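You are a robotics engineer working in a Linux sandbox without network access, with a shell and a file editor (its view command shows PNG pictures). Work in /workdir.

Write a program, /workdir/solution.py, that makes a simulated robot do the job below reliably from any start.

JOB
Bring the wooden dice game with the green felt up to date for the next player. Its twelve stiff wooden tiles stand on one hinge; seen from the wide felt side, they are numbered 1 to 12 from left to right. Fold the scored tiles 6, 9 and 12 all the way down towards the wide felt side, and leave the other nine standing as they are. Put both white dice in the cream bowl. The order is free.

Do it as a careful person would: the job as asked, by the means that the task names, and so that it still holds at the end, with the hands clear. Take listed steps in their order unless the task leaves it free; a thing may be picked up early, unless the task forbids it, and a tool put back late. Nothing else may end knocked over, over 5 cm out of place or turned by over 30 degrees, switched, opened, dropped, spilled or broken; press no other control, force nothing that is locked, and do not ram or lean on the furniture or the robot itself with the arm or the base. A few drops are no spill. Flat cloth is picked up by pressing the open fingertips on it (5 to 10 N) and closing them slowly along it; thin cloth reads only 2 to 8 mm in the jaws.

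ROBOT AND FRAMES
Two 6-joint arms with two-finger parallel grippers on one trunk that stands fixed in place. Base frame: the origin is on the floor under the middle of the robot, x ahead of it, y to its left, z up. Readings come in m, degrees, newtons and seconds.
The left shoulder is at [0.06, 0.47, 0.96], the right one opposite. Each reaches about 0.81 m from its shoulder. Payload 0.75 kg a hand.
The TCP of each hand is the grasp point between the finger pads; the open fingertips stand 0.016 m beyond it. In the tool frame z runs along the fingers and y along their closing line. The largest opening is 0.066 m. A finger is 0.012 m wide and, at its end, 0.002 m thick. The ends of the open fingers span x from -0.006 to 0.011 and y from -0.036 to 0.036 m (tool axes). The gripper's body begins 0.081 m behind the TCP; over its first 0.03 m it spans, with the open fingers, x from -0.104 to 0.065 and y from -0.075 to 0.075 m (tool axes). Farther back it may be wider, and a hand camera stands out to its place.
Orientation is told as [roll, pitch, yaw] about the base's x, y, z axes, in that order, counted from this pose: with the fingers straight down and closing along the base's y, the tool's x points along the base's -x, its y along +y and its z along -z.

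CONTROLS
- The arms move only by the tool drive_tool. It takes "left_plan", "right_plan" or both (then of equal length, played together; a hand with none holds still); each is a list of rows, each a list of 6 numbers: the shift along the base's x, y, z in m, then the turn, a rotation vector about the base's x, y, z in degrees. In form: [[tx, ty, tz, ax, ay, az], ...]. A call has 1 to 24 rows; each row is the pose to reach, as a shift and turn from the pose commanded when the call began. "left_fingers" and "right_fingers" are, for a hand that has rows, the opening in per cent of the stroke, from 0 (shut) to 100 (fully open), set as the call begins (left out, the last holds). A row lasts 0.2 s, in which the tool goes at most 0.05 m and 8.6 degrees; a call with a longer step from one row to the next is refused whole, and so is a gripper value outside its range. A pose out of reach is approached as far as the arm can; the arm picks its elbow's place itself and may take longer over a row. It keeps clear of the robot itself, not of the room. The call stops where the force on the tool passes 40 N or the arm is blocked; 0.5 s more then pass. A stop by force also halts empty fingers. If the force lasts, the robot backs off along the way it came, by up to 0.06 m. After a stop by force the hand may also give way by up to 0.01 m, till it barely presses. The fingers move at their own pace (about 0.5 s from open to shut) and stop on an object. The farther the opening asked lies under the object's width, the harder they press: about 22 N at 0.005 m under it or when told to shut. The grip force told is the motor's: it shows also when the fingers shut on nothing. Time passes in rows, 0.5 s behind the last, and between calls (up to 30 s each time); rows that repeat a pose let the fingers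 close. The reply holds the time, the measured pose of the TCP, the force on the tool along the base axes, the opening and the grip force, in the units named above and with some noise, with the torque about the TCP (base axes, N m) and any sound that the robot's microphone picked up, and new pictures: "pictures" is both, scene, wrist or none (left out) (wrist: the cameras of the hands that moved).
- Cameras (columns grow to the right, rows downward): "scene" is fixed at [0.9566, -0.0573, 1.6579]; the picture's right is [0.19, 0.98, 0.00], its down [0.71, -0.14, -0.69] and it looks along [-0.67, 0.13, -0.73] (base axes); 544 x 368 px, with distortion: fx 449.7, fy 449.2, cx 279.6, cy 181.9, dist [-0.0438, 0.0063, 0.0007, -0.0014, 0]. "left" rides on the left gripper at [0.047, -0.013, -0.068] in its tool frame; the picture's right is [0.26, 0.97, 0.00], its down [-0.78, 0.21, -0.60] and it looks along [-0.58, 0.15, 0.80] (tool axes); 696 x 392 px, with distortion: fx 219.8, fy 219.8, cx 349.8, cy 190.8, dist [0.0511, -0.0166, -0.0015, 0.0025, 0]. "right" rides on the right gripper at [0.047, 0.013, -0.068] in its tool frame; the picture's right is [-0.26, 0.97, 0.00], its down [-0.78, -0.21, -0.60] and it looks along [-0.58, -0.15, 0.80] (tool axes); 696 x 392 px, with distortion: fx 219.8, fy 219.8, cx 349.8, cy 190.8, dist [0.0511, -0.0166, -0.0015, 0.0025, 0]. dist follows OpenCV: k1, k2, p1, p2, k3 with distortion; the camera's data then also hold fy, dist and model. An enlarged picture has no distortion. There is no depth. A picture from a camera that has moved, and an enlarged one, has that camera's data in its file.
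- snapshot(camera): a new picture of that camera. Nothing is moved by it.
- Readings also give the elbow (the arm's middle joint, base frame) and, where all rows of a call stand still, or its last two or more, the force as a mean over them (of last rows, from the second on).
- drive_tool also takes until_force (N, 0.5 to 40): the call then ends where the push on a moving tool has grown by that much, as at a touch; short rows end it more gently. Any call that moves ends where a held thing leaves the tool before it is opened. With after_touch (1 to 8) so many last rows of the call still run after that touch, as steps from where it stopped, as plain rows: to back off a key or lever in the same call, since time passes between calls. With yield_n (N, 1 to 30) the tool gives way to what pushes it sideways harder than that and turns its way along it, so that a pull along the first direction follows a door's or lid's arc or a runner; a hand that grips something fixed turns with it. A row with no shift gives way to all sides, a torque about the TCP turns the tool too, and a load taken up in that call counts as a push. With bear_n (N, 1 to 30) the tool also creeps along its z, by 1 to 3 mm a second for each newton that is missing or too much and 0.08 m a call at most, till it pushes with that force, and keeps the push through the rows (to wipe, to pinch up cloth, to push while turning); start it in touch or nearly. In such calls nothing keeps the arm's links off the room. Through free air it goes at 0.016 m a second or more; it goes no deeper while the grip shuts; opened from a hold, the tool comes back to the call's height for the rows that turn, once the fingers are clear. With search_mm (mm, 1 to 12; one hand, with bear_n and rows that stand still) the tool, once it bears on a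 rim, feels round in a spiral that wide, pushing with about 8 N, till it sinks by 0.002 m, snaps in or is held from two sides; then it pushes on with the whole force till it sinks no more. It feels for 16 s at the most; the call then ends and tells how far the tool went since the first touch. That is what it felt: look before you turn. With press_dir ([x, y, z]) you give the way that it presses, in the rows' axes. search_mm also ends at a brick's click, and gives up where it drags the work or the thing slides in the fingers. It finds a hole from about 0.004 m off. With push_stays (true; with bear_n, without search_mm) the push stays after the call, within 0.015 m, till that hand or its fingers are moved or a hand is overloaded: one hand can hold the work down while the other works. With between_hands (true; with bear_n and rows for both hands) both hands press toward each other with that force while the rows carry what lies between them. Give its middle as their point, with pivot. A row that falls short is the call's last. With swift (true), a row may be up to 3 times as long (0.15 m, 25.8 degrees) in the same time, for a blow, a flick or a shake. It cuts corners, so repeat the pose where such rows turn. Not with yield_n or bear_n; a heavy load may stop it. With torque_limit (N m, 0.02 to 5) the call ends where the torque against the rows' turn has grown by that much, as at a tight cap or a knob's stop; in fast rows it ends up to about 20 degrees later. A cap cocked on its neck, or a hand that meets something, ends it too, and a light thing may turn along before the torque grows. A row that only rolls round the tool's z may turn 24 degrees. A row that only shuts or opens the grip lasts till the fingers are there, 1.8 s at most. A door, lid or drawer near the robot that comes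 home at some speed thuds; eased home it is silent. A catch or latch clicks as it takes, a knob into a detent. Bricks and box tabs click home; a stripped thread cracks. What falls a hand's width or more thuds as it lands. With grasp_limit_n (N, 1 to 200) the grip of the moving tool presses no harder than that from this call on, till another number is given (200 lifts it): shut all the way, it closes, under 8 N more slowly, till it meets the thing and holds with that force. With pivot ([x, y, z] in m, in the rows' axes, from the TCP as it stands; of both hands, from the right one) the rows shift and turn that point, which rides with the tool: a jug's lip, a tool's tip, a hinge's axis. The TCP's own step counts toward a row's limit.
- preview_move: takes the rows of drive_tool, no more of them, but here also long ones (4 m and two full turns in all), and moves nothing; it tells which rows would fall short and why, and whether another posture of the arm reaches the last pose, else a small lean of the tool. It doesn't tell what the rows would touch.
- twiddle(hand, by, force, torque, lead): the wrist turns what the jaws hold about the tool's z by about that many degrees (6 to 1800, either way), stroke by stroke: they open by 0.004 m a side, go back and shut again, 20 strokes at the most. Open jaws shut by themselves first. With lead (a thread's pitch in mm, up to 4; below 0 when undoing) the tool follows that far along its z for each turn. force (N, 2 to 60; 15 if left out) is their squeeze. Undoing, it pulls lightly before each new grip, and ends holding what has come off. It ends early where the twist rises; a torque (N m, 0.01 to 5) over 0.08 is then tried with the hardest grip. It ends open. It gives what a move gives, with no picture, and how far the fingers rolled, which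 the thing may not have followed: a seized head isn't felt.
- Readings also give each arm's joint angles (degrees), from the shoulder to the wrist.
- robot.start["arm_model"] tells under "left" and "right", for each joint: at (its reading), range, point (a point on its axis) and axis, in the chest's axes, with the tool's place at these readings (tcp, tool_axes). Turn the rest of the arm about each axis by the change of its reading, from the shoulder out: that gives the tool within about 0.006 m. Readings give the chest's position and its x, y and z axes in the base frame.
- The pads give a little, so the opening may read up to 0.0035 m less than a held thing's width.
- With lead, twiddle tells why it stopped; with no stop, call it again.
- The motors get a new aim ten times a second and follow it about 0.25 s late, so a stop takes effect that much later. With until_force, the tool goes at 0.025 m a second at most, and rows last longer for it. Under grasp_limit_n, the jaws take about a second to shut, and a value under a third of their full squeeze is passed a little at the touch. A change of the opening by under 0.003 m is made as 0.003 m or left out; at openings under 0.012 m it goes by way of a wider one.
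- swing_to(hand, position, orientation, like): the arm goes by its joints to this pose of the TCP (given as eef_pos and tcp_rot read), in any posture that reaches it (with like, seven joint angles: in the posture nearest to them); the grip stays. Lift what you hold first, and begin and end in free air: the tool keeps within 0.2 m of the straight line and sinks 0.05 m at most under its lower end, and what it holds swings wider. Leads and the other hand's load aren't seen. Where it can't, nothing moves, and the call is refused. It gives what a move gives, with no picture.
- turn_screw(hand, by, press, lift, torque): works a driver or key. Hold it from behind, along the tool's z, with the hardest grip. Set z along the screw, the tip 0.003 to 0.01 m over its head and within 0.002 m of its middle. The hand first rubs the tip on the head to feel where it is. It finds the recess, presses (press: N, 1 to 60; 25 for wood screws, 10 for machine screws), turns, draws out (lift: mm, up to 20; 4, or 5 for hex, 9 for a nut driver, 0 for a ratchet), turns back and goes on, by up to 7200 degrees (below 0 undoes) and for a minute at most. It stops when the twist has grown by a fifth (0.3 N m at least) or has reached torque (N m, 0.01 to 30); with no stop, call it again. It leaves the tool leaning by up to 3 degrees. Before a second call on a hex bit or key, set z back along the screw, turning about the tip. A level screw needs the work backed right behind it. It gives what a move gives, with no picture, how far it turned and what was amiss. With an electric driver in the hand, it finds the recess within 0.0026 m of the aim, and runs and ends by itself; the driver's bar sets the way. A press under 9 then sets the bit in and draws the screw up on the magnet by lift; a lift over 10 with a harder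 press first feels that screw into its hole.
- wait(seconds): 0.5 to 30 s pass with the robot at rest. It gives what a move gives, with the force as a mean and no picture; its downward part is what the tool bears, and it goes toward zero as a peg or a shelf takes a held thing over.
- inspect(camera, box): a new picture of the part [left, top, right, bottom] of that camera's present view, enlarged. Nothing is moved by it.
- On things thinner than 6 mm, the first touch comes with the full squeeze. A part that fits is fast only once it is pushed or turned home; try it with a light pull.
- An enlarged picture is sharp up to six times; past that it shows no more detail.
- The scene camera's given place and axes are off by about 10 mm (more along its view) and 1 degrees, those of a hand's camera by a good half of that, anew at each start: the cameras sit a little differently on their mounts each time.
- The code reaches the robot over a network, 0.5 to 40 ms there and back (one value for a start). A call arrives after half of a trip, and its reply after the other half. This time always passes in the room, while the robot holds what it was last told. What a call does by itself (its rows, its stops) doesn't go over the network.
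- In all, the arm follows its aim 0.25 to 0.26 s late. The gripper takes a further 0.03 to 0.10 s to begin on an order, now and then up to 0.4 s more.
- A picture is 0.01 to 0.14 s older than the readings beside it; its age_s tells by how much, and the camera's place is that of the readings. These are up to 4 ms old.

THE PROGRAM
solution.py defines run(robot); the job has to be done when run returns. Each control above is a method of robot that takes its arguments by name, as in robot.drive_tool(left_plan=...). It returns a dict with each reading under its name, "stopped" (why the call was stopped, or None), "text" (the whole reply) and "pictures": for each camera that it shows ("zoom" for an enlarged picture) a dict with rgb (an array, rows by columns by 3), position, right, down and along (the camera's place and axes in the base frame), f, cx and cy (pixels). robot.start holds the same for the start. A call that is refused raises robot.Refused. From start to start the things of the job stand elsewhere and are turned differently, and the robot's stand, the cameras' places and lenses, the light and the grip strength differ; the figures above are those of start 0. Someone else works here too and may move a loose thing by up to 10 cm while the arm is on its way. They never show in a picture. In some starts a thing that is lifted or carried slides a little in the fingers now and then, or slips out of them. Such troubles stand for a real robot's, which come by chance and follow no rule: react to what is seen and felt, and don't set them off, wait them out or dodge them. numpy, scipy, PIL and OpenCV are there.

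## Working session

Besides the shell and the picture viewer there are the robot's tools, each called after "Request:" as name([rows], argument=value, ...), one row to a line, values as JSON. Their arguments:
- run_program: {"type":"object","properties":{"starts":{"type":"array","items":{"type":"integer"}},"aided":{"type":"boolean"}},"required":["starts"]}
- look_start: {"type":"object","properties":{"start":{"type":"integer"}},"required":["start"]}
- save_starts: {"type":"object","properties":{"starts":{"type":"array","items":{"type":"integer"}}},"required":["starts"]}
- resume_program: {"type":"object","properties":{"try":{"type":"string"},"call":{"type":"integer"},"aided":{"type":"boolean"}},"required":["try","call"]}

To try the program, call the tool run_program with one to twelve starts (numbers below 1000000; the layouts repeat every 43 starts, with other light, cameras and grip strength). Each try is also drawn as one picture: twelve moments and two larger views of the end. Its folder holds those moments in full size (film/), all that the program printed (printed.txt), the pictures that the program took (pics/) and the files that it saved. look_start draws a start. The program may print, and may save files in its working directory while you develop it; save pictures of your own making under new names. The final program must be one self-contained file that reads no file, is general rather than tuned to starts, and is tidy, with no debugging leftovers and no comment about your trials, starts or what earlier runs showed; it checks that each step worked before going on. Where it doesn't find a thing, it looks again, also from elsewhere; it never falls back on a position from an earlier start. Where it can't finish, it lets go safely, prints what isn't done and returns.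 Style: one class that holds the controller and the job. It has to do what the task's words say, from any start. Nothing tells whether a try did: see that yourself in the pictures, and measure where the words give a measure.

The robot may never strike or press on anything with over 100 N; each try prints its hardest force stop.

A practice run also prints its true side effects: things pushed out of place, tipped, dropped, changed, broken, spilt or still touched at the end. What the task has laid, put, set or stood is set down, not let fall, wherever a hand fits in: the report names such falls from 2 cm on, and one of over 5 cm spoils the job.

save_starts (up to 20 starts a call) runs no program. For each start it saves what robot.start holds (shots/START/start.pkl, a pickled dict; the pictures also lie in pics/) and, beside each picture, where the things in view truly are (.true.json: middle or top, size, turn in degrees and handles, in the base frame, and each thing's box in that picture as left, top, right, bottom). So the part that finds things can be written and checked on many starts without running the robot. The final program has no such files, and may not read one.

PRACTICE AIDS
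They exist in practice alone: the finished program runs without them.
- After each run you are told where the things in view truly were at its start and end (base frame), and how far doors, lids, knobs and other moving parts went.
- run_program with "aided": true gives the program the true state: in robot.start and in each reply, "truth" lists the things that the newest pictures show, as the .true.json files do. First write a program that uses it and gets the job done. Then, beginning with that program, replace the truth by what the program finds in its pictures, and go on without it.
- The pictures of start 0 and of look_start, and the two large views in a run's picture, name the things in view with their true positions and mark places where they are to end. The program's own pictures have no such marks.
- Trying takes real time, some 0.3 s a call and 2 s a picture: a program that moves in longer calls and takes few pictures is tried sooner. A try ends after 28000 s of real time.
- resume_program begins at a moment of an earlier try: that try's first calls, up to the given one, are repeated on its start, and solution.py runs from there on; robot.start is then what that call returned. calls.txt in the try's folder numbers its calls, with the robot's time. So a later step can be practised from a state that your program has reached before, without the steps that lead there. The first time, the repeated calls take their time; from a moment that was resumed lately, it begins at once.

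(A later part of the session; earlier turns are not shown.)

Request:
run_program(starts=[86,87,88,89,96,98,99,103,104,106,109,113])

```text
start 86: the program ran to its end; ended at 194 s after 175 calls; force stops 0; side effects: none; picture: runs/022_start86/film.png
truly, at the start (base frame, m): number twelve tile middle [0.439, -0.09, 0.967], turned to -0.0 degrees (shut 0.0, open 120.0); number nine tile middle [0.439, -0.168, 0.967], turned to -0.0 degrees (shut 0.0, open 120.0); number six tile middle [0.439, -0.246, 0.967], turned to -0.0 degrees (shut 0.0, open 120.0); dice middle [0.392, 0.062, 0.928], turned -105.0 degrees; bowl middle [0.547, 0.049, 0.951], turned -76.0 degrees; dice middle [0.38, 0.165, 0.928], turned -136.0 degrees; number seven tile middle [0.439, -0.22, 0.967], turned to -0.0 degrees (shut 0.0, open 120.0); number eight tile middle [0.439, -0.194, 0.967], turned to -0.0 degrees (shut 0.0, open 120.0); number five tile middle [0.439, -0.272, 0.967], turned to -0.0 degrees (shut 0.0, open 120.0); number ten tile middle [0.439, -0.142, 0.967], turned to -0.0 degrees (shut 0.0, open 120.0); number four tile middle [0.439, -0.298, 0.967], turned to -0.0 degrees (shut 0.0, open 120.0); number eleven tile middle [0.439, -0.116, 0.967], turned to -0.0 degrees (shut 0.0, open 120.0); number three tile middle [0.439, -0.324, 0.967], turned to -0.0 degrees (shut 0.0, open 120.0); number two tile middle [0.439, -0.35, 0.967], turned to -0.0 degrees (shut 0.0, open 120.0); number one tile middle [0.439, -0.376, 0.967], turned to -0.0 degrees (shut 0.0, open 120.0); dice game middle [0.516, -0.233, 0.937], turned 90.0 degrees
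truly, at the end (base frame, m): number twelve tile middle [0.466, -0.09, 0.944], turned to 120.0 degrees (shut 0.0, open 120.0); number nine tile middle [0.466, -0.168, 0.944], turned to 120.0 degrees (shut 0.0, open 120.0); number six tile middle [0.466, -0.246, 0.944], turned to 120.0 degrees (shut 0.0, open 120.0); dice middle [0.536, 0.051, 0.935], turned -99.0 degrees; bowl middle [0.547, 0.049, 0.951], turned -76.0 degrees; dice middle [0.564, 0.049, 0.935], turned -124.0 degrees; number one tile middle [0.439, -0.376, 0.967], turned to -0.0 degrees (shut 0.0, open 120.0); number two tile middle [0.439, -0.35, 0.967], turned to -0.0 degrees (shut 0.0, open 120.0); number three tile middle [0.439, -0.324, 0.967], turned to -0.0 degrees (shut 0.0, open 120.0); number four tile middle [0.439, -0.298, 0.967], turned to -0.0 degrees (shut 0.0, open 120.0); number five tile middle [0.439, -0.272, 0.967], turned to -0.0 degrees (shut 0.0, open 120.0); number seven tile middle [0.439, -0.22, 0.967], turned to -0.0 degrees (shut 0.0, open 120.0); number eight tile middle [0.439, -0.194, 0.967], turned to -0.0 degrees (shut 0.0, open 120.0); dice game middle [0.516, -0.233, 0.937], turned 90.0 degrees; number ten tile middle [0.439, -0.142, 0.967], turned to -0.0 degrees (shut 0.0, open 120.0); number eleven tile middle [0.439, -0.116, 0.967], turned to -0.0 degrees (shut 0.0, open 120.0)
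truly, parts that move: number twelve tile turns from 0 (shut) to 120 (open) degrees: -0 at the start, -0 to 120 on the way, 120 at the end; number nine tile turns from 0 (shut) to 120 (open) degrees: -0 at the start, -0 to 120 on the way, 120 at the end; number six tile turns from 0 (shut) to 120 (open) degrees: -0 at the start, -0 to 120 on the way, 120 at the end; number seven tile turns from 0 (shut) to 120 (open) degrees: -0 at the start, -0 to -0 on the way, -0 at the end; number eight tile turns from 0 (shut) to 120 (open) degrees: -0 at the start, -0 to -0 on the way, -0 at the end; number five tile turns from 0 (shut) to 120 (open) degrees: -0 at the start, -0 to -0 on the way, -0 at the end; number ten tile turns from 0 (shut) to 120 (open) degrees: -0 at the start, -0 to -0 on the way, -0 at the end; number four tile turns from 0 (shut) to 120 (open) degrees: -0 at the start, -0 to -0 on the way, -0 at the end
Done.

start 87: the program ran to its end; ended at 174 s after 174 calls; force stops 0; side effects: none; picture: runs/022_start87/film.png
truly, at the start (base frame, m): number twelve tile middle [0.423, -0.233, 0.967], turned to -0.0 degrees (shut 0.0, open 120.0); number nine tile middle [0.423, -0.311, 0.967], turned to -0.0 degrees (shut 0.0, open 120.0); number six tile middle [0.423, -0.389, 0.967], turned to -0.0 degrees (shut 0.0, open 120.0); dice middle [0.34, -0.194, 0.928], turned -157.0 degrees; bowl middle [0.473, -0.038, 0.951], turned -159.0 degrees; dice middle [0.32, 0.046, 0.928], turned -120.0 degrees; number ten tile middle [0.423, -0.285, 0.967], turned to -0.0 degrees (shut 0.0, open 120.0); number eight tile middle [0.423, -0.337, 0.967], turned to -0.0 degrees (shut 0.0, open 120.0); number eleven tile middle [0.423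, -0.259, 0.967], turned to -0.0 degrees (shut 0.0, open 120.0); number seven tile middle [0.423, -0.363, 0.967], turned to -0.0 degrees (shut 0.0, open 120.0); number five tile middle [0.423, -0.415, 0.967], turned to -0.0 degrees (shut 0.0, open 120.0); number four tile middle [0.423, -0.441, 0.967], turned to -0.0 degrees (shut 0.0, open 120.0); number three tile middle [0.423, -0.467, 0.967], turned to -0.0 degrees (shut 0.0, open 120.0); number two tile middle [0.423, -0.493, 0.967], turned to -0.0 degrees (shut 0.0, open 120.0); number one tile middle [0.423, -0.519, 0.967], turned to -0.0 degrees (shut 0.0, open 120.0); dice game middle [0.5, -0.376, 0.937], turned 90.0 degrees
truly, at the end (base frame, m): number twelve tile middle [0.45, -0.233, 0.944], turned to 120.0 degrees (shut 0.0, open 120.0); number nine tile middle [0.45, -0.311, 0.944], turned to 120.0 degrees (shut 0.0, open 120.0); number six tile middle [0.45, -0.389, 0.944], turned to 120.0 degrees (shut 0.0, open 120.0); dice middle [0.48, -0.025, 0.935], turned -128.0 degrees; bowl middle [0.473, -0.038, 0.951], turned -159.0 degrees; dice middle [0.461, -0.051, 0.935], turned -123.0 degrees; number three tile middle [0.423, -0.467, 0.967], turned to -0.0 degrees (shut 0.0, open 120.0); number four tile middle [0.423, -0.441, 0.967], turned to -0.0 degrees (shut 0.0, open 120.0); number two tile middle [0.423, -0.493, 0.967], turned to -0.0 degrees (shut 0.0, open 120.0); number five tile middle [0.423, -0.415, 0.967], turned to -0.0 degrees (shut 0.0, open 120.0); number one tile middle [0.423, -0.519, 0.967], turned to -0.0 degrees (shut 0.0, open 120.0); number seven tile middle [0.423, -0.363, 0.967], turned to -0.0 degrees (shut 0.0, open 120.0); number eight tile middle [0.423, -0.337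, 0.967], turned to -0.0 degrees (shut 0.0, open 120.0); number ten tile middle [0.423, -0.285, 0.967], turned to -0.0 degrees (shut 0.0, open 120.0); number eleven tile middle [0.423, -0.259, 0.967], turned to -0.0 degrees (shut 0.0, open 120.0); dice game middle [0.5, -0.376, 0.937], turned 90.0 degrees
truly, parts that move: number twelve tile turns from 0 (shut) to 120 (open) degrees: -0 at the start, -0 to 120 on the way, 120 at the end; number nine tile turns from 0 (shut) to 120 (open) degrees: -0 at the start, -0 to 120 on the way, 120 at the end; number six tile turns from 0 (shut) to 120 (open) degrees: -0 at the start, -0 to 120 on the way, 120 at the end; number ten tile turns from 0 (shut) to 120 (open) degrees: -0 at the start, -0 to -0 on the way, -0 at the end; number eight tile turns from 0 (shut) to 120 (open) degrees: -0 at the start, -0 to -0 on the way, -0 at the end; number eleven tile turns from 0 (shut) to 120 (open) degrees: -0 at the start, -0 to -0 on the way, -0 at the end; number seven tile turns from 0 (shut) to 120 (open) degrees: -0 at the start, -0 to -0 on the way, -0 at the end; number five tile turns from 0 (shut) to 120 (open) degrees: -0 at the start, -0 to -0 on the way, -0 at the end
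Done.

start 88: the program ran to its end; ended at 229 s after 194 calls; force stops 0; side effects: none; picture: runs/022_start88/film.png
truly, at the start (base frame, m): number twelve tile middle [0.487, -0.14, 0.967], turned to -0.0 degrees (shut 0.0, open 120.0); number nine tile middle [0.487, -0.218, 0.967], turned to -0.0 degrees (shut 0.0, open 120.0); number six tile middle [0.487, -0.296, 0.967], turned to -0.0 degrees (shut 0.0, open 120.0); dice middle [0.386, 0.036, 0.928], turned -167.0 degrees; bowl middle [0.584, -0.003, 0.951], turned -128.0 degrees; dice middle [0.542, 0.175, 0.928], turned 165.0 degrees; number ten tile middle [0.487, -0.192, 0.967], turned to -0.0 degrees (shut 0.0, open 120.0); number eight tile middle [0.487, -0.244, 0.967], turned to -0.0 degrees (shut 0.0, open 120.0); number eleven tile middle [0.487, -0.166, 0.967], turned to -0.0 degrees (shut 0.0, open 120.0); number seven tile middle [0.487, -0.27, 0.967], turned to -0.0 degrees (shut 0.0, open 120.0); number five tile middle [0.487, -0.322, 0.967], turned to -0.0 degrees (shut 0.0, open 120.0); number four tile middle [0.487, -0.348, 0.967], turned to -0.0 degrees (shut 0.0, open 120.0); number three tile middle [0.487, -0.374, 0.967], turned to -0.0 degrees (shut 0.0, open 120.0); number two tile middle [0.487, -0.4, 0.967], turned to -0.0 degrees (shut 0.0, open 120.0); number one tile middle [0.487, -0.426, 0.967], turned to -0.0 degrees (shut 0.0, open 120.0); dice game middle [0.564, -0.283, 0.937], turned 90.0 degrees
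truly, at the end (base frame, m): number twelve tile middle [0.514, -0.14, 0.944], turned to 120.0 degrees (shut 0.0, open 120.0); number nine tile middle [0.514, -0.218, 0.944], turned to 120.0 degrees (shut 0.0, open 120.0); number six tile middle [0.514, -0.296, 0.944], turned to 120.0 degrees (shut 0.0, open 120.0); dice middle [0.573, 0.001, 0.951], turned -133.0 degrees; bowl middle [0.564, 0.01, 0.951], turned -130.0 degrees; dice middle [0.574, -0.005, 0.935], turned 143.0 degrees; number one tile middle [0.487, -0.426, 0.967], turned to -0.0 degrees (shut 0.0, open 120.0); number two tile middle [0.487, -0.4, 0.967], turned to -0.0 degrees (shut 0.0, open 120.0); number three tile middle [0.487, -0.374, 0.967], turned to -0.0 degrees (shut 0.0, open 120.0); number four tile middle [0.487, -0.348, 0.967], turned to -0.0 degrees (shut 0.0, open 120.0); number five tile middle [0.487, -0.322, 0.967], turned to -0.0 degrees (shut 0.0, open 120.0); number seven tile middle [0.487, -0.27, 0.967], turned to -0.0 degrees (shut 0.0, open 120.0); number eight tile middle [0.487, -0.244, 0.967], turned to -0.0 degrees (shut 0.0, open 120.0); number ten tile middle [0.487, -0.192, 0.967], turned to -0.0 degrees (shut 0.0, open 120.0); dice game middle [0.564, -0.283, 0.937], turned 90.0 degrees; number eleven tile middle [0.487, -0.166, 0.967], turned to -0.0 degrees (shut 0.0, open 120.0)
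truly, parts that move: number twelve tile turns from 0 (shut) to 120 (open) degrees: -0 at the start, -0 to 120 on the way, 120 at the end; number nine tile turns from 0 (shut) to 120 (open) degrees: -0 at the start, -0 to 120 on the way, 120 at the end; number six tile turns from 0 (shut) to 120 (open) degrees: -0 at the start, -0 to 120 on the way, 120 at the end; number ten tile turns from 0 (shut) to 120 (open) degrees: -0 at the start, -0 to -0 on the way, -0 at the end; number eight tile turns from 0 (shut) to 120 (open) degrees: -0 at the start, -0 to -0 on the way, -0 at the end; number eleven tile turns from 0 (shut) to 120 (open) degrees: -0 at the start, -0 to -0 on the way, -0 at the end; number seven tile turns from 0 (shut) to 120 (open) degrees: -0 at the start, -0 to -0 on the way, -0 at the end; number five tile turns from 0 (shut) to 120 (open) degrees: -0 at the start, -0 to -0 on the way, -0 at the end
Done.

start 89: the program ran to its end; ended at 177 s after 165 calls; force stops 0; side effects: none; picture: runs/022_start89/film.png
truly, at the start (base frame, m): number twelve tile middle [0.473, -0.278, 0.967], turned to -0.0 degrees (shut 0.0, open 120.0); number nine tile middle [0.473, -0.356, 0.967], turned to -0.0 degrees (shut 0.0, open 120.0); number six tile middle [0.473, -0.434, 0.967], turned to -0.0 degrees (shut 0.0, open 120.0); dice middle [0.375, -0.097, 0.928], turned 59.0 degrees; bowl middle [0.532, -0.032, 0.951], turned 28.0 degrees; dice middle [0.396, 0.021, 0.928], turned -22.0 degrees; number seven tile middle [0.473, -0.408, 0.967], turned to -0.0 degrees (shut 0.0, open 120.0); number eight tile middle [0.473, -0.382, 0.967], turned to -0.0 degrees (shut 0.0, open 120.0); number five tile middle [0.473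, -0.46, 0.967], turned to -0.0 degrees (shut 0.0, open 120.0); number ten tile middle [0.473, -0.33, 0.967], turned to -0.0 degrees (shut 0.0, open 120.0); number four tile middle [0.473, -0.486, 0.967], turned to -0.0 degrees (shut 0.0, open 120.0); number eleven tile middle [0.473, -0.304, 0.967], turned to -0.0 degrees (shut 0.0, open 120.0); number three tile middle [0.473, -0.512, 0.967], turned to -0.0 degrees (shut 0.0, open 120.0); number two tile middle [0.473, -0.538, 0.967], turned to -0.0 degrees (shut 0.0, open 120.0); number one tile middle [0.473, -0.564, 0.967], turned to -0.0 degrees (shut 0.0, open 120.0); dice game middle [0.55, -0.421, 0.937], turned 90.0 degrees
truly, at the end (base frame, m): number twelve tile middle [0.5, -0.278, 0.944], turned to 120.0 degrees (shut 0.0, open 120.0); number nine tile middle [0.5, -0.356, 0.944], turned to 120.0 degrees (shut 0.0, open 120.0); number six tile middle [0.5, -0.434, 0.944], turned to 120.0 degrees (shut 0.0, open 120.0); dice middle [0.52, -0.039, 0.935], turned 54.0 degrees; bowl middle [0.532, -0.032, 0.951], turned 28.0 degrees; dice middle [0.544, -0.03, 0.935], turned -47.0 degrees; number five tile middle [0.473, -0.46, 0.967], turned to -0.0 degrees (shut 0.0, open 120.0); number four tile middle [0.473, -0.486, 0.967], turned to -0.0 degrees (shut 0.0, open 120.0); number three tile middle [0.473, -0.512, 0.967], turned to -0.0 degrees (shut 0.0, open 120.0); number seven tile middle [0.473, -0.408, 0.967], turned to -0.0 degrees (shut 0.0, open 120.0); number two tile middle [0.473, -0.538, 0.967], turned to -0.0 degrees (shut 0.0, open 120.0); number eight tile middle [0.473, -0.382, 0.967], turned to -0.0 degrees (shut 0.0, open 120.0); number one tile middle [0.473, -0.564, 0.967], turned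 to -0.0 degrees (shut 0.0, open 120.0); number ten tile middle [0.473, -0.33, 0.967], turned to -0.0 degrees (shut 0.0, open 120.0); number eleven tile middle [0.473, -0.304, 0.967], turned to -0.0 degrees (shut 0.0, open 120.0); dice game middle [0.55, -0.421, 0.937], turned 90.0 degrees
truly, parts that move: number twelve tile turns from 0 (shut) to 120 (open) degrees: -0 at the start, -0 to 120 on the way, 120 at the end; number nine tile turns from 0 (shut) to 120 (open) degrees: -0 at the start, -0 to 120 on the way, 120 at the end; number six tile turns from 0 (shut) to 120 (open) degrees: -0 at the start, -0 to 120 on the way, 120 at the end; number seven tile turns from 0 (shut) to 120 (open) degrees: -0 at the start, -0 to -0 on the way, -0 at the end; number eight tile turns from 0 (shut) to 120 (open) degrees: -0 at the start, -0 to -0 on the way, -0 at the end; number five tile turns from 0 (shut) to 120 (open) degrees: -0 at the start, -0 to -0 on the way, -0 at the end; number ten tile turns from 0 (shut) to 120 (open) degrees: -0 at the start, -0 to -0 on the way, -0 at the end; number four tile turns from 0 (shut) to 120 (open) degrees: -0 at the start, -0 to -0 on the way, -0 at the end
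Done.

start 96: the program ran to its end; ended at 171 s after 165 calls; force stops 0; side effects: none; picture: runs/022_start96/film.png
truly, at the start (base frame, m): number twelve tile middle [0.423, -0.243, 0.967], turned to -0.0 degrees (shut 0.0, open 120.0); number nine tile middle [0.423, -0.321, 0.967], turned to -0.0 degrees (shut 0.0, open 120.0); number six tile middle [0.423, -0.399, 0.967], turned to -0.0 degrees (shut 0.0, open 120.0); dice middle [0.312, -0.241, 0.928], turned -19.0 degrees; bowl middle [0.415, -0.047, 0.951], turned -77.0 degrees; dice middle [0.422, 0.065, 0.928], turned 138.0 degrees; number three tile middle [0.423, -0.477, 0.967], turned to -0.0 degrees (shut 0.0, open 120.0); number four tile middle [0.423, -0.451, 0.967], turned to -0.0 degrees (shut 0.0, open 120.0); number two tile middle [0.423, -0.503, 0.967], turned to -0.0 degrees (shut 0.0, open 120.0); number five tile middle [0.423, -0.425, 0.967], turned to -0.0 degrees (shut 0.0, open 120.0); number one tile middle [0.423, -0.529, 0.967], turned to -0.0 degrees (shut 0.0, open 120.0); number seven tile middle [0.423, -0.373, 0.967], turned to -0.0 degrees (shut 0.0, open 120.0); number eight tile middle [0.423, -0.347, 0.967], turned to -0.0 degrees (shut 0.0, open 120.0); number ten tile middle [0.423, -0.295, 0.967], turned to -0.0 degrees (shut 0.0, open 120.0); number eleven tile middle [0.423, -0.269, 0.967], turned to -0.0 degrees (shut 0.0, open 120.0); dice game middle [0.5, -0.386, 0.937], turned 90.0 degrees
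truly, at the end (base frame, m): number twelve tile middle [0.45, -0.243, 0.944], turned to 120.0 degrees (shut 0.0, open 120.0); number nine tile middle [0.45, -0.321, 0.944], turned to 120.0 degrees (shut 0.0, open 120.0); number six tile middle [0.45, -0.399, 0.944], turned to 120.0 degrees (shut 0.0, open 120.0); dice middle [0.406, -0.051, 0.935], turned -53.0 degrees; bowl middle [0.415, -0.047, 0.951], turned -77.0 degrees; dice middle [0.434, -0.057, 0.935], turned -54.0 degrees; number three tile middle [0.423, -0.477, 0.967], turned to -0.0 degrees (shut 0.0, open 120.0); number four tile middle [0.423, -0.451, 0.967], turned to -0.0 degrees (shut 0.0, open 120.0); number two tile middle [0.423, -0.503, 0.967], turned to -0.0 degrees (shut 0.0, open 120.0); number five tile middle [0.423, -0.425, 0.967], turned to -0.0 degrees (shut 0.0, open 120.0); number one tile middle [0.423, -0.529, 0.967], turned to -0.0 degrees (shut 0.0, open 120.0); number seven tile middle [0.423, -0.373, 0.967], turned to -0.0 degrees (shut 0.0, open 120.0); number eight tile middle [0.423, -0.347, 0.967], turned to -0.0 degrees (shut 0.0, open 120.0); number ten tile middle [0.423, -0.295, 0.967], turned to -0.0 degrees (shut 0.0, open 120.0); number eleven tile middle [0.423, -0.269, 0.967], turned to -0.0 degrees (shut 0.0, open 120.0); dice game middle [0.5, -0.386, 0.937], turned 90.0 degrees
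truly, parts that move: number twelve tile turns from 0 (shut) to 120 (open) degrees: -0 at the start, -0 to 120 on the way, 120 at the end; number nine tile turns from 0 (shut) to 120 (open) degrees: -0 at the start, -0 to 120 on the way, 120 at the end; number six tile turns from 0 (shut) to 120 (open) degrees: -0 at the start, -0 to 120 on the way, 120 at the end; number three tile turns from 0 (shut) to 120 (open) degrees: -0 at the start, -0 to -0 on the way, -0 at the end; number four tile turns from 0 (shut) to 120 (open) degrees: -0 at the start, -0 to -0 on the way, -0 at the end; number two tile turns from 0 (shut) to 120 (open) degrees: -0 at the start, -0 to -0 on the way, -0 at the end; number five tile turns from 0 (shut) to 120 (open) degrees: -0 at the start, -0 to -0 on the way, -0 at the end; number one tile turns from 0 (shut) to 120 (open) degrees: -0 at the start, -0 to -0 on the way, -0 at the end
Done.

start 98: the program ran to its end; ended at 224 s after 201 calls; force stops 0; side effects: none; picture: runs/022_start98/film.png
truly, at the start (base frame, m): number twelve tile middle [0.473, -0.241, 0.967], turned to -0.0 degrees (shut 0.0, open 120.0); number nine tile middle [0.473, -0.319, 0.967], turned to -0.0 degrees (shut 0.0, open 120.0); number six tile middle [0.473, -0.397, 0.967], turned to -0.0 degrees (shut 0.0, open 120.0); dice middle [0.341, -0.159, 0.928], turned 42.0 degrees; bowl middle [0.542, 0.055, 0.951], turned -174.0 degrees; dice middle [0.377, -0.123, 0.928], turned -151.0 degrees; number seven tile middle [0.473, -0.371, 0.967], turned to -0.0 degrees (shut 0.0, open 120.0); number five tile middle [0.473, -0.423, 0.967], turned to -0.0 degrees (shut 0.0, open 120.0); number eight tile middle [0.473,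 -0.345, 0.967], turned to -0.0 degrees (shut 0.0, open 120.0); number four tile middle [0.473, -0.449, 0.967], turned to -0.0 degrees (shut 0.0, open 120.0); number three tile middle [0.473, -0.475, 0.967], turned to -0.0 degrees (shut 0.0, open 120.0); number ten tile middle [0.473, -0.293, 0.967], turned to -0.0 degrees (shut 0.0, open 120.0); number two tile middle [0.473, -0.501, 0.967], turned to -0.0 degrees (shut 0.0, open 120.0); number eleven tile middle [0.473, -0.267, 0.967], turned to -0.0 degrees (shut 0.0, open 120.0); number one tile middle [0.473, -0.527, 0.967], turned to -0.0 degrees (shut 0.0, open 120.0); dice game middle [0.55, -0.384, 0.937], turned 90.0 degrees
truly, at the end (base frame, m): number twelve tile middle [0.5, -0.241, 0.944], turned to 120.0 degrees (shut 0.0, open 120.0); number nine tile middle [0.5, -0.319, 0.944], turned to 120.0 degrees (shut 0.0, open 120.0); number six tile middle [0.5, -0.397, 0.944], turned to 120.0 degrees (shut 0.0, open 120.0); dice middle [0.521, 0.073, 0.938], turned 70.0 degrees; bowl middle [0.542, 0.055, 0.951], turned -174.0 degrees; dice middle [0.545, 0.059, 0.935], turned -133.0 degrees; number three tile middle [0.473, -0.475, 0.967], turned to -0.0 degrees (shut 0.0, open 120.0); number four tile middle [0.473, -0.449, 0.967], turned to -0.0 degrees (shut 0.0, open 120.0); number two tile middle [0.473, -0.501, 0.967], turned to -0.0 degrees (shut 0.0, open 120.0); number five tile middle [0.473, -0.423, 0.967], turned to -0.0 degrees (shut 0.0, open 120.0); number one tile middle [0.473, -0.527, 0.967], turned to -0.0 degrees (shut 0.0, open 120.0); number seven tile middle [0.473, -0.371, 0.967], turned to -0.0 degrees (shut 0.0, open 120.0); number eight tile middle [0.473, -0.345, 0.967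], turned to -0.0 degrees (shut 0.0, open 120.0); number ten tile middle [0.473, -0.293, 0.967], turned to -0.0 degrees (shut 0.0, open 120.0); number eleven tile middle [0.473, -0.267, 0.967], turned to -0.0 degrees (shut 0.0, open 120.0); dice game middle [0.55, -0.384, 0.937], turned 90.0 degrees
truly, parts that move: number twelve tile turns from 0 (shut) to 120 (open) degrees: -0 at the start, -0 to 120 on the way, 120 at the end; number nine tile turns from 0 (shut) to 120 (open) degrees: -0 at the start, -0 to 120 on the way, 120 at the end; number six tile turns from 0 (shut) to 120 (open) degrees: -0 at the start, -0 to 120 on the way, 120 at the end; number seven tile turns from 0 (shut) to 120 (open) degrees: -0 at the start, -0 to -0 on the way, -0 at the end; number five tile turns from 0 (shut) to 120 (open) degrees: -0 at the start, -0 to -0 on the way, -0 at the end; number eight tile turns from 0 (shut) to 120 (open) degrees: -0 at the start, -0 to -0 on the way, -0 at the end; number four tile turns from 0 (shut) to 120 (open) degrees: -0 at the start, -0 to -0 on the way, -0 at the end; number three tile turns from 0 (shut) to 120 (open) degrees: -0 at the start, -0 to -0 on the way, -0 at the end
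Done.

start 99: the program ran to its end; ended at 257 s after 225 calls; force stops 1, the hardest at 40 N; side effects: none; picture: runs/022_start99/film.png
truly, at the start (base frame, m): number twelve tile middle [0.423, -0.214, 0.967], turned to -0.0 degrees (shut 0.0, open 120.0); number nine tile middle [0.423, -0.292, 0.967], turned to -0.0 degrees (shut 0.0, open 120.0); number six tile middle [0.423, -0.37, 0.967], turned to -0.0 degrees (shut 0.0, open 120.0); dice middle [0.291, -0.245, 0.928], turned -63.0 degrees; bowl middle [0.574, 0.03, 0.951], turned -97.0 degrees; dice middle [0.291, 0.135, 0.928], turned 21.0 degrees; number five tile middle [0.423, -0.396, 0.967], turned to -0.0 degrees (shut 0.0, open 120.0); number four tile middle [0.423, -0.422, 0.967], turned to -0.0 degrees (shut 0.0, open 120.0); number three tile middle [0.423, -0.448, 0.967], turned to -0.0 degrees (shut 0.0, open 120.0); number seven tile middle [0.423, -0.344, 0.967], turned to -0.0 degrees (shut 0.0, open 120.0); number two tile middle [0.423, -0.474, 0.967], turned to -0.0 degrees (shut 0.0, open 120.0); number eight tile middle [0.423, -0.318, 0.967], turned to -0.0 degrees (shut 0.0, open 120.0); number one tile middle [0.423, -0.5, 0.967], turned to -0.0 degrees (shut 0.0, open 120.0); number ten tile middle [0.423, -0.266, 0.967], turned to -0.0 degrees (shut 0.0, open 120.0); number eleven tile middle [0.423, -0.24, 0.967], turned to -0.0 degrees (shut 0.0, open 120.0); dice game middle [0.5, -0.357, 0.937], turned 90.0 degrees
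truly, at the end (base frame, m): number twelve tile middle [0.45, -0.214, 0.944], turned to 120.0 degrees (shut 0.0, open 120.0); number nine tile middle [0.45, -0.292, 0.944], turned to 120.0 degrees (shut 0.0, open 120.0); number six tile middle [0.45, -0.37, 0.944], turned to 120.0 degrees (shut 0.0, open 120.0); dice middle [0.564, 0.028, 0.935], turned 137.0 degrees; bowl middle [0.567, 0.031, 0.951], turned -102.0 degrees; dice middle [0.578, 0.016, 0.935], turned 33.0 degrees; number two tile middle [0.423, -0.474, 0.967], turned to -0.0 degrees (shut 0.0, open 120.0); number three tile middle [0.423, -0.448, 0.967], turned to -0.0 degrees (shut 0.0, open 120.0); number one tile middle [0.423, -0.5, 0.967], turned to -0.0 degrees (shut 0.0, open 120.0); number four tile middle [0.423, -0.422, 0.967], turned to -0.0 degrees (shut 0.0, open 120.0); number five tile middle [0.423, -0.396, 0.967], turned to -0.0 degrees (shut 0.0, open 120.0); number seven tile middle [0.423, -0.344, 0.967], turned to -0.0 degrees (shut 0.0, open 120.0); number eight tile middle [0.423, -0.318, 0.967], turned to -0.0 degrees (shut 0.0, open 120.0); number ten tile middle [0.423, -0.266, 0.967], turned to -0.0 degrees (shut 0.0, open 120.0); number eleven tile middle [0.423, -0.24, 0.967], turned to -0.0 degrees (shut 0.0, open 120.0); dice game middle [0.5, -0.357, 0.937], turned 90.0 degrees
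truly, parts that move: number twelve tile turns from 0 (shut) to 120 (open) degrees: -0 at the start, -0 to 120 on the way, 120 at the end; number nine tile turns from 0 (shut) to 120 (open) degrees: -0 at the start, -0 to 120 on the way, 120 at the end; number six tile turns from 0 (shut) to 120 (open) degrees: -0 at the start, -0 to 120 on the way, 120 at the end; number five tile turns from 0 (shut) to 120 (open) degrees: -0 at the start, -0 to -0 on the way, -0 at the end; number four tile turns from 0 (shut) to 120 (open) degrees: -0 at the start, -0 to -0 on the way, -0 at the end; number three tile turns from 0 (shut) to 120 (open) degrees: -0 at the start, -0 to -0 on the way, -0 at the end; number seven tile turns from 0 (shut) to 120 (open) degrees: -0 at the start, -0 to -0 on the way, -0 at the end; number two tile turns from 0 (shut) to 120 (open) degrees: -0 at the start, -0 to -0 on the way, -0 at the end
Trouble: the die is not where it was seen
Done.

start 103: the program ran to its end; ended at 210 s after 184 calls; force stops 0; side effects: none; picture: runs/022_start103/film.png
truly, at the start (base frame, m): number twelve tile middle [0.44, 0.11, 0.967], turned to -0.0 degrees (shut 0.0, open 120.0); number nine tile middle [0.44, 0.032, 0.967], turned to -0.0 degrees (shut 0.0, open 120.0); number six tile middle [0.44, -0.046, 0.967], turned to -0.0 degrees (shut 0.0, open 120.0); dice middle [0.407, 0.236, 0.928], turned 45.0 degrees; bowl middle [0.583, 0.25, 0.951], turned -156.0 degrees; dice middle [0.382, 0.296, 0.928], turned 103.0 degrees; number eleven tile middle [0.44, 0.084, 0.967], turned to -0.0 degrees (shut 0.0, open 120.0); number ten tile middle [0.44, 0.058, 0.967], turned to -0.0 degrees (shut 0.0, open 120.0); number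 eight tile middle [0.44, 0.006, 0.967], turned to -0.0 degrees (shut 0.0, open 120.0); number seven tile middle [0.44, -0.02, 0.967], turned to -0.0 degrees (shut 0.0, open 120.0); number one tile middle [0.44, -0.176, 0.967], turned to -0.0 degrees (shut 0.0, open 120.0); number five tile middle [0.44, -0.072, 0.967], turned to -0.0 degrees (shut 0.0, open 120.0); number two tile middle [0.44, -0.15, 0.967], turned to -0.0 degrees (shut 0.0, open 120.0); jerky pouch middle [0.465, -0.805, 1.02], turned -180.0 degrees; number four tile middle [0.44, -0.098, 0.967], turned to -0.0 degrees (shut 0.0, open 120.0); number three tile middle [0.44, -0.124, 0.967], turned to -0.0 degrees (shut 0.0, open 120.0)
truly, at the end (base frame, m): number twelve tile middle [0.467, 0.11, 0.944], turned to 120.0 degrees (shut 0.0, open 120.0); number nine tile middle [0.467, 0.032, 0.944], turned to 120.0 degrees (shut 0.0, open 120.0); number six tile middle [0.467, -0.046, 0.944], turned to 120.0 degrees (shut 0.0, open 120.0); dice middle [0.581, 0.25, 0.935], turned 71.0 degrees; bowl middle [0.583, 0.25, 0.951], turned -156.0 degrees; dice middle [0.603, 0.24, 0.935], turned 70.0 degrees; number one tile middle [0.44, -0.176, 0.967], turned to -0.0 degrees (shut 0.0, open 120.0); number two tile middle [0.44, -0.15, 0.967], turned to -0.0 degrees (shut 0.0, open 120.0); jerky pouch middle [0.465, -0.805, 1.02], turned -180.0 degrees; number three tile middle [0.44, -0.124, 0.967], turned to -0.0 degrees (shut 0.0, open 120.0); mints pouch middle [0.45, -0.85, 1.017], turned -180.0 degrees; number four tile middle [0.44, -0.098, 0.967], turned to -0.0 degrees (shut 0.0, open 120.0)
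truly, parts that move: number twelve tile turns from 0 (shut) to 120 (open) degrees: -0 at the start, -0 to 120 on the way, 120 at the end; number nine tile turns from 0 (shut) to 120 (open) degrees: -0 at the start, -0 to 120 on the way, 120 at the end; number six tile turns from 0 (shut) to 120 (open) degrees: -0 at the start, -0 to 120 on the way, 120 at the end; number eleven tile turns from 0 (shut) to 120 (open) degrees: -0 at the start, -0 to -0 on the way, -0 at the end; number ten tile turns from 0 (shut) to 120 (open) degrees: -0 at the start, -0 to -0 on the way, -0 at the end; number eight tile turns from 0 (shut) to 120 (open) degrees: -0 at the start, -0 to -0 on the way, -0 at the end; number seven tile turns from 0 (shut) to 120 (open) degrees: -0 at the start, -0 to -0 on the way, -0 at the end; number one tile turns from 0 (shut) to 120 (open) degrees: -0 at the start, -0 to -0 on the way, -0 at the end
Done.

start 104: the program ran to its end; ended at 229 s after 204 calls; force stops 0; side effects: none; picture: runs/022_start104/film.png
truly, at the start (base frame, m): number twelve tile middle [0.473, -0.149, 0.967], turned to -0.0 degrees (shut 0.0, open 120.0); number nine tile middle [0.473, -0.227, 0.967], turned to -0.0 degrees (shut 0.0, open 120.0); number six tile middle [0.473, -0.305, 0.967], turned to -0.0 degrees (shut 0.0, open 120.0); dice middle [0.4, 0.037, 0.928], turned -36.0 degrees; bowl middle [0.545, -0.014, 0.951], turned 68.0 degrees; dice middle [0.515, 0.112, 0.928], turned -160.0 degrees; number ten tile middle [0.473, -0.201, 0.967], turned to -0.0 degrees (shut 0.0, open 120.0); number eleven tile middle [0.473, -0.175, 0.967], turned to -0.0 degrees (shut 0.0, open 120.0); number eight tile middle [0.473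, -0.253, 0.967], turned to -0.0 degrees (shut 0.0, open 120.0); number seven tile middle [0.473, -0.279, 0.967], turned to -0.0 degrees (shut 0.0, open 120.0); number five tile middle [0.473, -0.331, 0.967], turned to -0.0 degrees (shut 0.0, open 120.0); number four tile middle [0.473, -0.357, 0.967], turned to -0.0 degrees (shut 0.0, open 120.0); number three tile middle [0.473, -0.383, 0.967], turned to -0.0 degrees (shut 0.0, open 120.0); number two tile middle [0.473, -0.409, 0.967], turned to -0.0 degrees (shut 0.0, open 120.0); number one tile middle [0.473, -0.435, 0.967], turned to -0.0 degrees (shut 0.0, open 120.0); dice game middle [0.55, -0.292, 0.937], turned 90.0 degrees
truly, at the end (base frame, m): number twelve tile middle [0.5, -0.149, 0.944], turned to 120.0 degrees (shut 0.0, open 120.0); number nine tile middle [0.5, -0.227, 0.944], turned to 120.0 degrees (shut 0.0, open 120.0); number six tile middle [0.5, -0.305, 0.944], turned to 120.0 degrees (shut 0.0, open 120.0); dice middle [0.548, -0.014, 0.935], turned 91.0 degrees; bowl middle [0.537, -0.006, 0.951], turned 66.0 degrees; dice middle [0.526, -0.023, 0.935], turned -119.0 degrees; number one tile middle [0.473, -0.435, 0.967], turned to -0.0 degrees (shut 0.0, open 120.0); number two tile middle [0.473, -0.409, 0.967], turned to -0.0 degrees (shut 0.0, open 120.0); number three tile middle [0.473, -0.383, 0.967], turned to -0.0 degrees (shut 0.0, open 120.0); number four tile middle [0.473, -0.357, 0.967], turned to -0.0 degrees (shut 0.0, open 120.0); number five tile middle [0.473, -0.331, 0.967], turned to -0.0 degrees (shut 0.0, open 120.0); number seven tile middle [0.473, -0.279, 0.967], turned to -0.0 degrees (shut 0.0, open 120.0); number eight tile middle [0.473, -0.253, 0.967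], turned to -0.0 degrees (shut 0.0, open 120.0); number ten tile middle [0.473, -0.201, 0.967], turned to -0.0 degrees (shut 0.0, open 120.0); dice game middle [0.55, -0.292, 0.937], turned 90.0 degrees; number eleven tile middle [0.473, -0.175, 0.967], turned to -0.0 degrees (shut 0.0, open 120.0)
truly, parts that move: number twelve tile turns from 0 (shut) to 120 (open) degrees: -0 at the start, -0 to 120 on the way, 120 at the end; number nine tile turns from 0 (shut) to 120 (open) degrees: -0 at the start, -0 to 120 on the way, 120 at the end; number six tile turns from 0 (shut) to 120 (open) degrees: -0 at the start, -0 to 120 on the way, 120 at the end; number ten tile turns from 0 (shut) to 120 (open) degrees: -0 at the start, -0 to -0 on the way, -0 at the end; number eleven tile turns from 0 (shut) to 120 (open) degrees: -0 at the start, -0 to -0 on the way, -0 at the end; number eight tile turns from 0 (shut) to 120 (open) degrees: -0 at the start, -0 to -0 on the way, -0 at the end; number seven tile turns from 0 (shut) to 120 (open) degrees: -0 at the start, -0 to -0 on the way, -0 at the end; number five tile turns from 0 (shut) to 120 (open) degrees: -0 at the start, -0 to -0 on the way, -0 at the end
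Trouble: the die is not where it was seen
Done.

start 106: the program ran to its end; ended at 233 s after 201 calls; force stops 0; side effects: none; picture: runs/022_start106/film.png
truly, at the start (base frame, m): number twelve tile middle [0.48, -0.09, 0.967], turned to -0.0 degrees (shut 0.0, open 120.0); number nine tile middle [0.48, -0.168, 0.967], turned to -0.0 degrees (shut 0.0, open 120.0); number six tile middle [0.48, -0.246, 0.967], turned to -0.0 degrees (shut 0.0, open 120.0); dice middle [0.314, -0.005, 0.928], turned 61.0 degrees; bowl middle [0.601, 0.047, 0.951], turned 145.0 degrees; dice middle [0.295, 0.142, 0.928], turned -114.0 degrees; number eight tile middle [0.48, -0.194, 0.967], turned to -0.0 degrees (shut 0.0, open 120.0); number seven tile middle [0.48, -0.22, 0.967], turned to -0.0 degrees (shut 0.0, open 120.0); number ten tile middle [0.48, -0.142, 0.967], turned to -0.0 degrees (shut 0.0, open 120.0); number five tile middle [0.48, -0.272, 0.967], turned to -0.0 degrees (shut 0.0, open 120.0); number eleven tile middle [0.48, -0.116, 0.967], turned to -0.0 degrees (shut 0.0, open 120.0); number four tile middle [0.48, -0.298, 0.967], turned to -0.0 degrees (shut 0.0, open 120.0); number three tile middle [0.48, -0.324, 0.967], turned to -0.0 degrees (shut 0.0, open 120.0); number two tile middle [0.48, -0.35, 0.967], turned to -0.0 degrees (shut 0.0, open 120.0); number one tile middle [0.48, -0.376, 0.967], turned to -0.0 degrees (shut 0.0, open 120.0); dice game middle [0.557, -0.233, 0.937], turned 90.0 degrees
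truly, at the end (base frame, m): number twelve tile middle [0.507, -0.09, 0.944], turned to 120.0 degrees (shut 0.0, open 120.0); number nine tile middle [0.507, -0.168, 0.944], turned to 120.0 degrees (shut 0.0, open 120.0); number six tile middle [0.507, -0.246, 0.944], turned to 120.0 degrees (shut 0.0, open 120.0); dice middle [0.615, 0.036, 0.935], turned 50.0 degrees; bowl middle [0.601, 0.047, 0.951], turned 146.0 degrees; dice middle [0.588, 0.06, 0.935], turned -137.0 degrees; number one tile middle [0.48, -0.376, 0.967], turned to -0.0 degrees (shut 0.0, open 120.0); number two tile middle [0.48, -0.35, 0.967], turned to -0.0 degrees (shut 0.0, open 120.0); number three tile middle [0.48, -0.324, 0.967], turned to -0.0 degrees (shut 0.0, open 120.0); number four tile middle [0.48, -0.298, 0.967], turned to -0.0 degrees (shut 0.0, open 120.0); number five tile middle [0.48, -0.272, 0.967], turned to -0.0 degrees (shut 0.0, open 120.0); number seven tile middle [0.48, -0.22, 0.967], turned to -0.0 degrees (shut 0.0, open 120.0); number eight tile middle [0.48, -0.194, 0.967], turned to -0.0 degrees (shut 0.0, open 120.0); dice game middle [0.557, -0.233, 0.937], turned 90.0 degrees; number ten tile middle [0.48, -0.142, 0.967], turned to -0.0 degrees (shut 0.0, open 120.0); number eleven tile middle [0.48, -0.116, 0.967], turned to -0.0 degrees (shut 0.0, open 120.0)
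truly, parts that move: number twelve tile turns from 0 (shut) to 120 (open) degrees: -0 at the start, -0 to 120 on the way, 120 at the end; number nine tile turns from 0 (shut) to 120 (open) degrees: -0 at the start, -0 to 120 on the way, 120 at the end; number six tile turns from 0 (shut) to 120 (open) degrees: -0 at the start, -0 to 120 on the way, 120 at the end; number eight tile turns from 0 (shut) to 120 (open) degrees: -0 at the start, -0 to -0 on the way, -0 at the end; number seven tile turns from 0 (shut) to 120 (open) degrees: -0 at the start, -0 to -0 on the way, -0 at the end; number ten tile turns from 0 (shut) to 120 (open) degrees: -0 at the start, -0 to -0 on the way, -0 at the end; number five tile turns from 0 (shut) to 120 (open) degrees: -0 at the start, -0 to -0 on the way, -0 at the end; number eleven tile turns from 0 (shut) to 120 (open) degrees: -0 at the start, -0 to -0 on the way, -0 at the end
Done.

start 109: the program ran to its end; ended at 205 s after 183 calls; force stops 0; side effects: none; picture: runs/022_start109/film.png
truly, at the start (base frame, m): number twelve tile middle [0.506, -0.09, 0.967], turned to -0.0 degrees (shut 0.0, open 120.0); number nine tile middle [0.506, -0.168, 0.967], turned to -0.0 degrees (shut 0.0, open 120.0); number six tile middle [0.506, -0.246, 0.967], turned to -0.0 degrees (shut 0.0, open 120.0); dice middle [0.503, -0.029, 0.928], turned 19.0 degrees; bowl middle [0.619, 0.123, 0.951], turned -172.0 degrees; dice middle [0.507, 0.217, 0.928], turned -130.0 degrees; number eight tile middle [0.506, -0.194, 0.967], turned to -0.0 degrees (shut 0.0, open 120.0); number seven tile middle [0.506, -0.22, 0.967], turned to -0.0 degrees (shut 0.0, open 120.0); number ten tile middle [0.506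, -0.142, 0.967], turned to -0.0 degrees (shut 0.0, open 120.0); number eleven tile middle [0.506, -0.116, 0.967], turned to -0.0 degrees (shut 0.0, open 120.0); number five tile middle [0.506, -0.272, 0.967], turned to -0.0 degrees (shut 0.0, open 120.0); number four tile middle [0.506, -0.298, 0.967], turned to -0.0 degrees (shut 0.0, open 120.0); number three tile middle [0.506, -0.324, 0.967], turned to -0.0 degrees (shut 0.0, open 120.0); number two tile middle [0.506, -0.35, 0.967], turned to -0.0 degrees (shut 0.0, open 120.0); number one tile middle [0.506, -0.376, 0.967], turned to -0.0 degrees (shut 0.0, open 120.0); dice game middle [0.583, -0.233, 0.937], turned 90.0 degrees
truly, at the end (base frame, m): number twelve tile middle [0.533, -0.09, 0.944], turned to 120.0 degrees (shut 0.0, open 120.0); number nine tile middle [0.533, -0.168, 0.944], turned to 120.0 degrees (shut 0.0, open 120.0); number six tile middle [0.533, -0.246, 0.944], turned to 120.0 degrees (shut 0.0, open 120.0); dice middle [0.627, 0.124, 0.935], turned 61.0 degrees; bowl middle [0.619, 0.123, 0.951], turned -172.0 degrees; dice middle [0.608, 0.126, 0.935], turned -117.0 degrees; number one tile middle [0.506, -0.376, 0.967], turned to -0.0 degrees (shut 0.0, open 120.0); number two tile middle [0.506, -0.35, 0.967], turned to -0.0 degrees (shut 0.0, open 120.0); number three tile middle [0.506, -0.324, 0.967], turned to -0.0 degrees (shut 0.0, open 120.0); number four tile middle [0.506, -0.298, 0.967], turned to -0.0 degrees (shut 0.0, open 120.0); number five tile middle [0.506, -0.272, 0.967], turned to -0.0 degrees (shut 0.0, open 120.0); number seven tile middle [0.506, -0.22, 0.967], turned to -0.0 degrees (shut 0.0, open 120.0); number eight tile middle [0.506, -0.194, 0.967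], turned to -0.0 degrees (shut 0.0, open 120.0); number ten tile middle [0.506, -0.142, 0.967], turned to -0.0 degrees (shut 0.0, open 120.0); dice game middle [0.583, -0.233, 0.937], turned 90.0 degrees
truly, parts that move: number twelve tile turns from 0 (shut) to 120 (open) degrees: -0 at the start, -0 to 120 on the way, 120 at the end; number nine tile turns from 0 (shut) to 120 (open) degrees: -0 at the start, -0 to 120 on the way, 120 at the end; number six tile turns from 0 (shut) to 120 (open) degrees: -0 at the start, -0 to 120 on the way, 120 at the end; number eight tile turns from 0 (shut) to 120 (open) degrees: -0 at the start, -0 to -0 on the way, -0 at the end; number seven tile turns from 0 (shut) to 120 (open) degrees: -0 at the start, -0 to -0 on the way, -0 at the end; number ten tile turns from 0 (shut) to 120 (open) degrees: -0 at the start, -0 to -0 on the way, -0 at the end; number eleven tile turns from 0 (shut) to 120 (open) degrees: -0 at the start, -0 to -0 on the way, -0 at the end; number five tile turns from 0 (shut) to 120 (open) degrees: -0 at the start, -0 to -0 on the way, -0 at the end
Done.

start 113: the program ran to its end; ended at 211 s after 194 calls; force stops 0; side effects: none; picture: runs/022_start113/film.png
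truly, at the start (base frame, m): number twelve tile middle [0.462, -0.09, 0.967], turned to -0.0 degrees (shut 0.0, open 120.0); number nine tile middle [0.462, -0.168, 0.967], turned to -0.0 degrees (shut 0.0, open 120.0); number six tile middle [0.462, -0.246, 0.967], turned to -0.0 degrees (shut 0.0, open 120.0); dice middle [0.318, 0.032, 0.928], turned 106.0 degrees; bowl middle [0.595, 0.125, 0.951], turned -78.0 degrees; dice middle [0.398, 0.07, 0.928], turned 100.0 degrees; number eight tile middle [0.462, -0.194, 0.967], turned to -0.0 degrees (shut 0.0, open 120.0); number seven tile middle [0.462, -0.22, 0.967], turned to -0.0 degrees (shut 0.0, open 120.0); number ten tile middle [0.462, -0.142, 0.967], turned to -0.0 degrees (shut 0.0, open 120.0); number five tile middle [0.462, -0.272, 0.967], turned to -0.0 degrees (shut 0.0, open 120.0); number eleven tile middle [0.462, -0.116, 0.967], turned to -0.0 degrees (shut 0.0, open 120.0); number four tile middle [0.462, -0.298, 0.967], turned to -0.0 degrees (shut 0.0, open 120.0); number three tile middle [0.462, -0.324, 0.967], turned to -0.0 degrees (shut 0.0, open 120.0); number two tile middle [0.462, -0.35, 0.967], turned to -0.0 degrees (shut 0.0, open 120.0); number one tile middle [0.462, -0.376, 0.967], turned to -0.0 degrees (shut 0.0, open 120.0); dice game middle [0.539, -0.233, 0.937], turned 90.0 degrees
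truly, at the end (base frame, m): number twelve tile middle [0.489, -0.09, 0.944], turned to 120.0 degrees (shut 0.0, open 120.0); number nine tile middle [0.489, -0.168, 0.944], turned to 120.0 degrees (shut 0.0, open 120.0); number six tile middle [0.489, -0.246, 0.944], turned to 120.0 degrees (shut 0.0, open 120.0); dice middle [0.611, 0.11, 0.935], turned -36.0 degrees; bowl middle [0.595, 0.125, 0.951], turned -78.0 degrees; dice middle [0.595, 0.128, 0.935], turned 145.0 degrees; number one tile middle [0.462, -0.376, 0.967], turned to -0.0 degrees (shut 0.0, open 120.0); number two tile middle [0.462, -0.35, 0.967], turned to -0.0 degrees (shut 0.0, open 120.0); number three tile middle [0.462, -0.324, 0.967], turned to -0.0 degrees (shut 0.0, open 120.0); number four tile middle [0.462, -0.298, 0.967], turned to -0.0 degrees (shut 0.0, open 120.0); number five tile middle [0.462, -0.272, 0.967], turned to -0.0 degrees (shut 0.0, open 120.0); number seven tile middle [0.462, -0.22, 0.967], turned to -0.0 degrees (shut 0.0, open 120.0); number eight tile middle [0.462, -0.194, 0.967], turned to -0.0 degrees (shut 0.0, open 120.0); dice game middle [0.539, -0.233, 0.937], turned 90.0 degrees; number ten tile middle [0.462, -0.142, 0.967], turned to -0.0 degrees (shut 0.0, open 120.0); number eleven tile middle [0.462, -0.116, 0.967], turned to -0.0 degrees (shut 0.0, open 120.0)
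truly, parts that move: number twelve tile turns from 0 (shut) to 120 (open) degrees: -0 at the start, -0 to 120 on the way, 120 at the end; number nine tile turns from 0 (shut) to 120 (open) degrees: -0 at the start, -0 to 120 on the way, 120 at the end; number six tile turns from 0 (shut) to 120 (open) degrees: -0 at the start, -0 to 120 on the way, 120 at the end; number eight tile turns from 0 (shut) to 120 (open) degrees: -0 at the start, -0 to -0 on the way, -0 at the end; number seven tile turns from 0 (shut) to 120 (open) degrees: -0 at the start, -0 to -0 on the way, -0 at the end; number ten tile turns from 0 (shut) to 120 (open) degrees: -0 at the start, -0 to -0 on the way, -0 at the end; number five tile turns from 0 (shut) to 120 (open) degrees: -0 at the start, -0 to -0 on the way, -0 at the end; number eleven tile turns from 0 (shut) to 120 (open) degrees: -0 at the start, -0 to -0 on the way, -0 at the end
Done.
```

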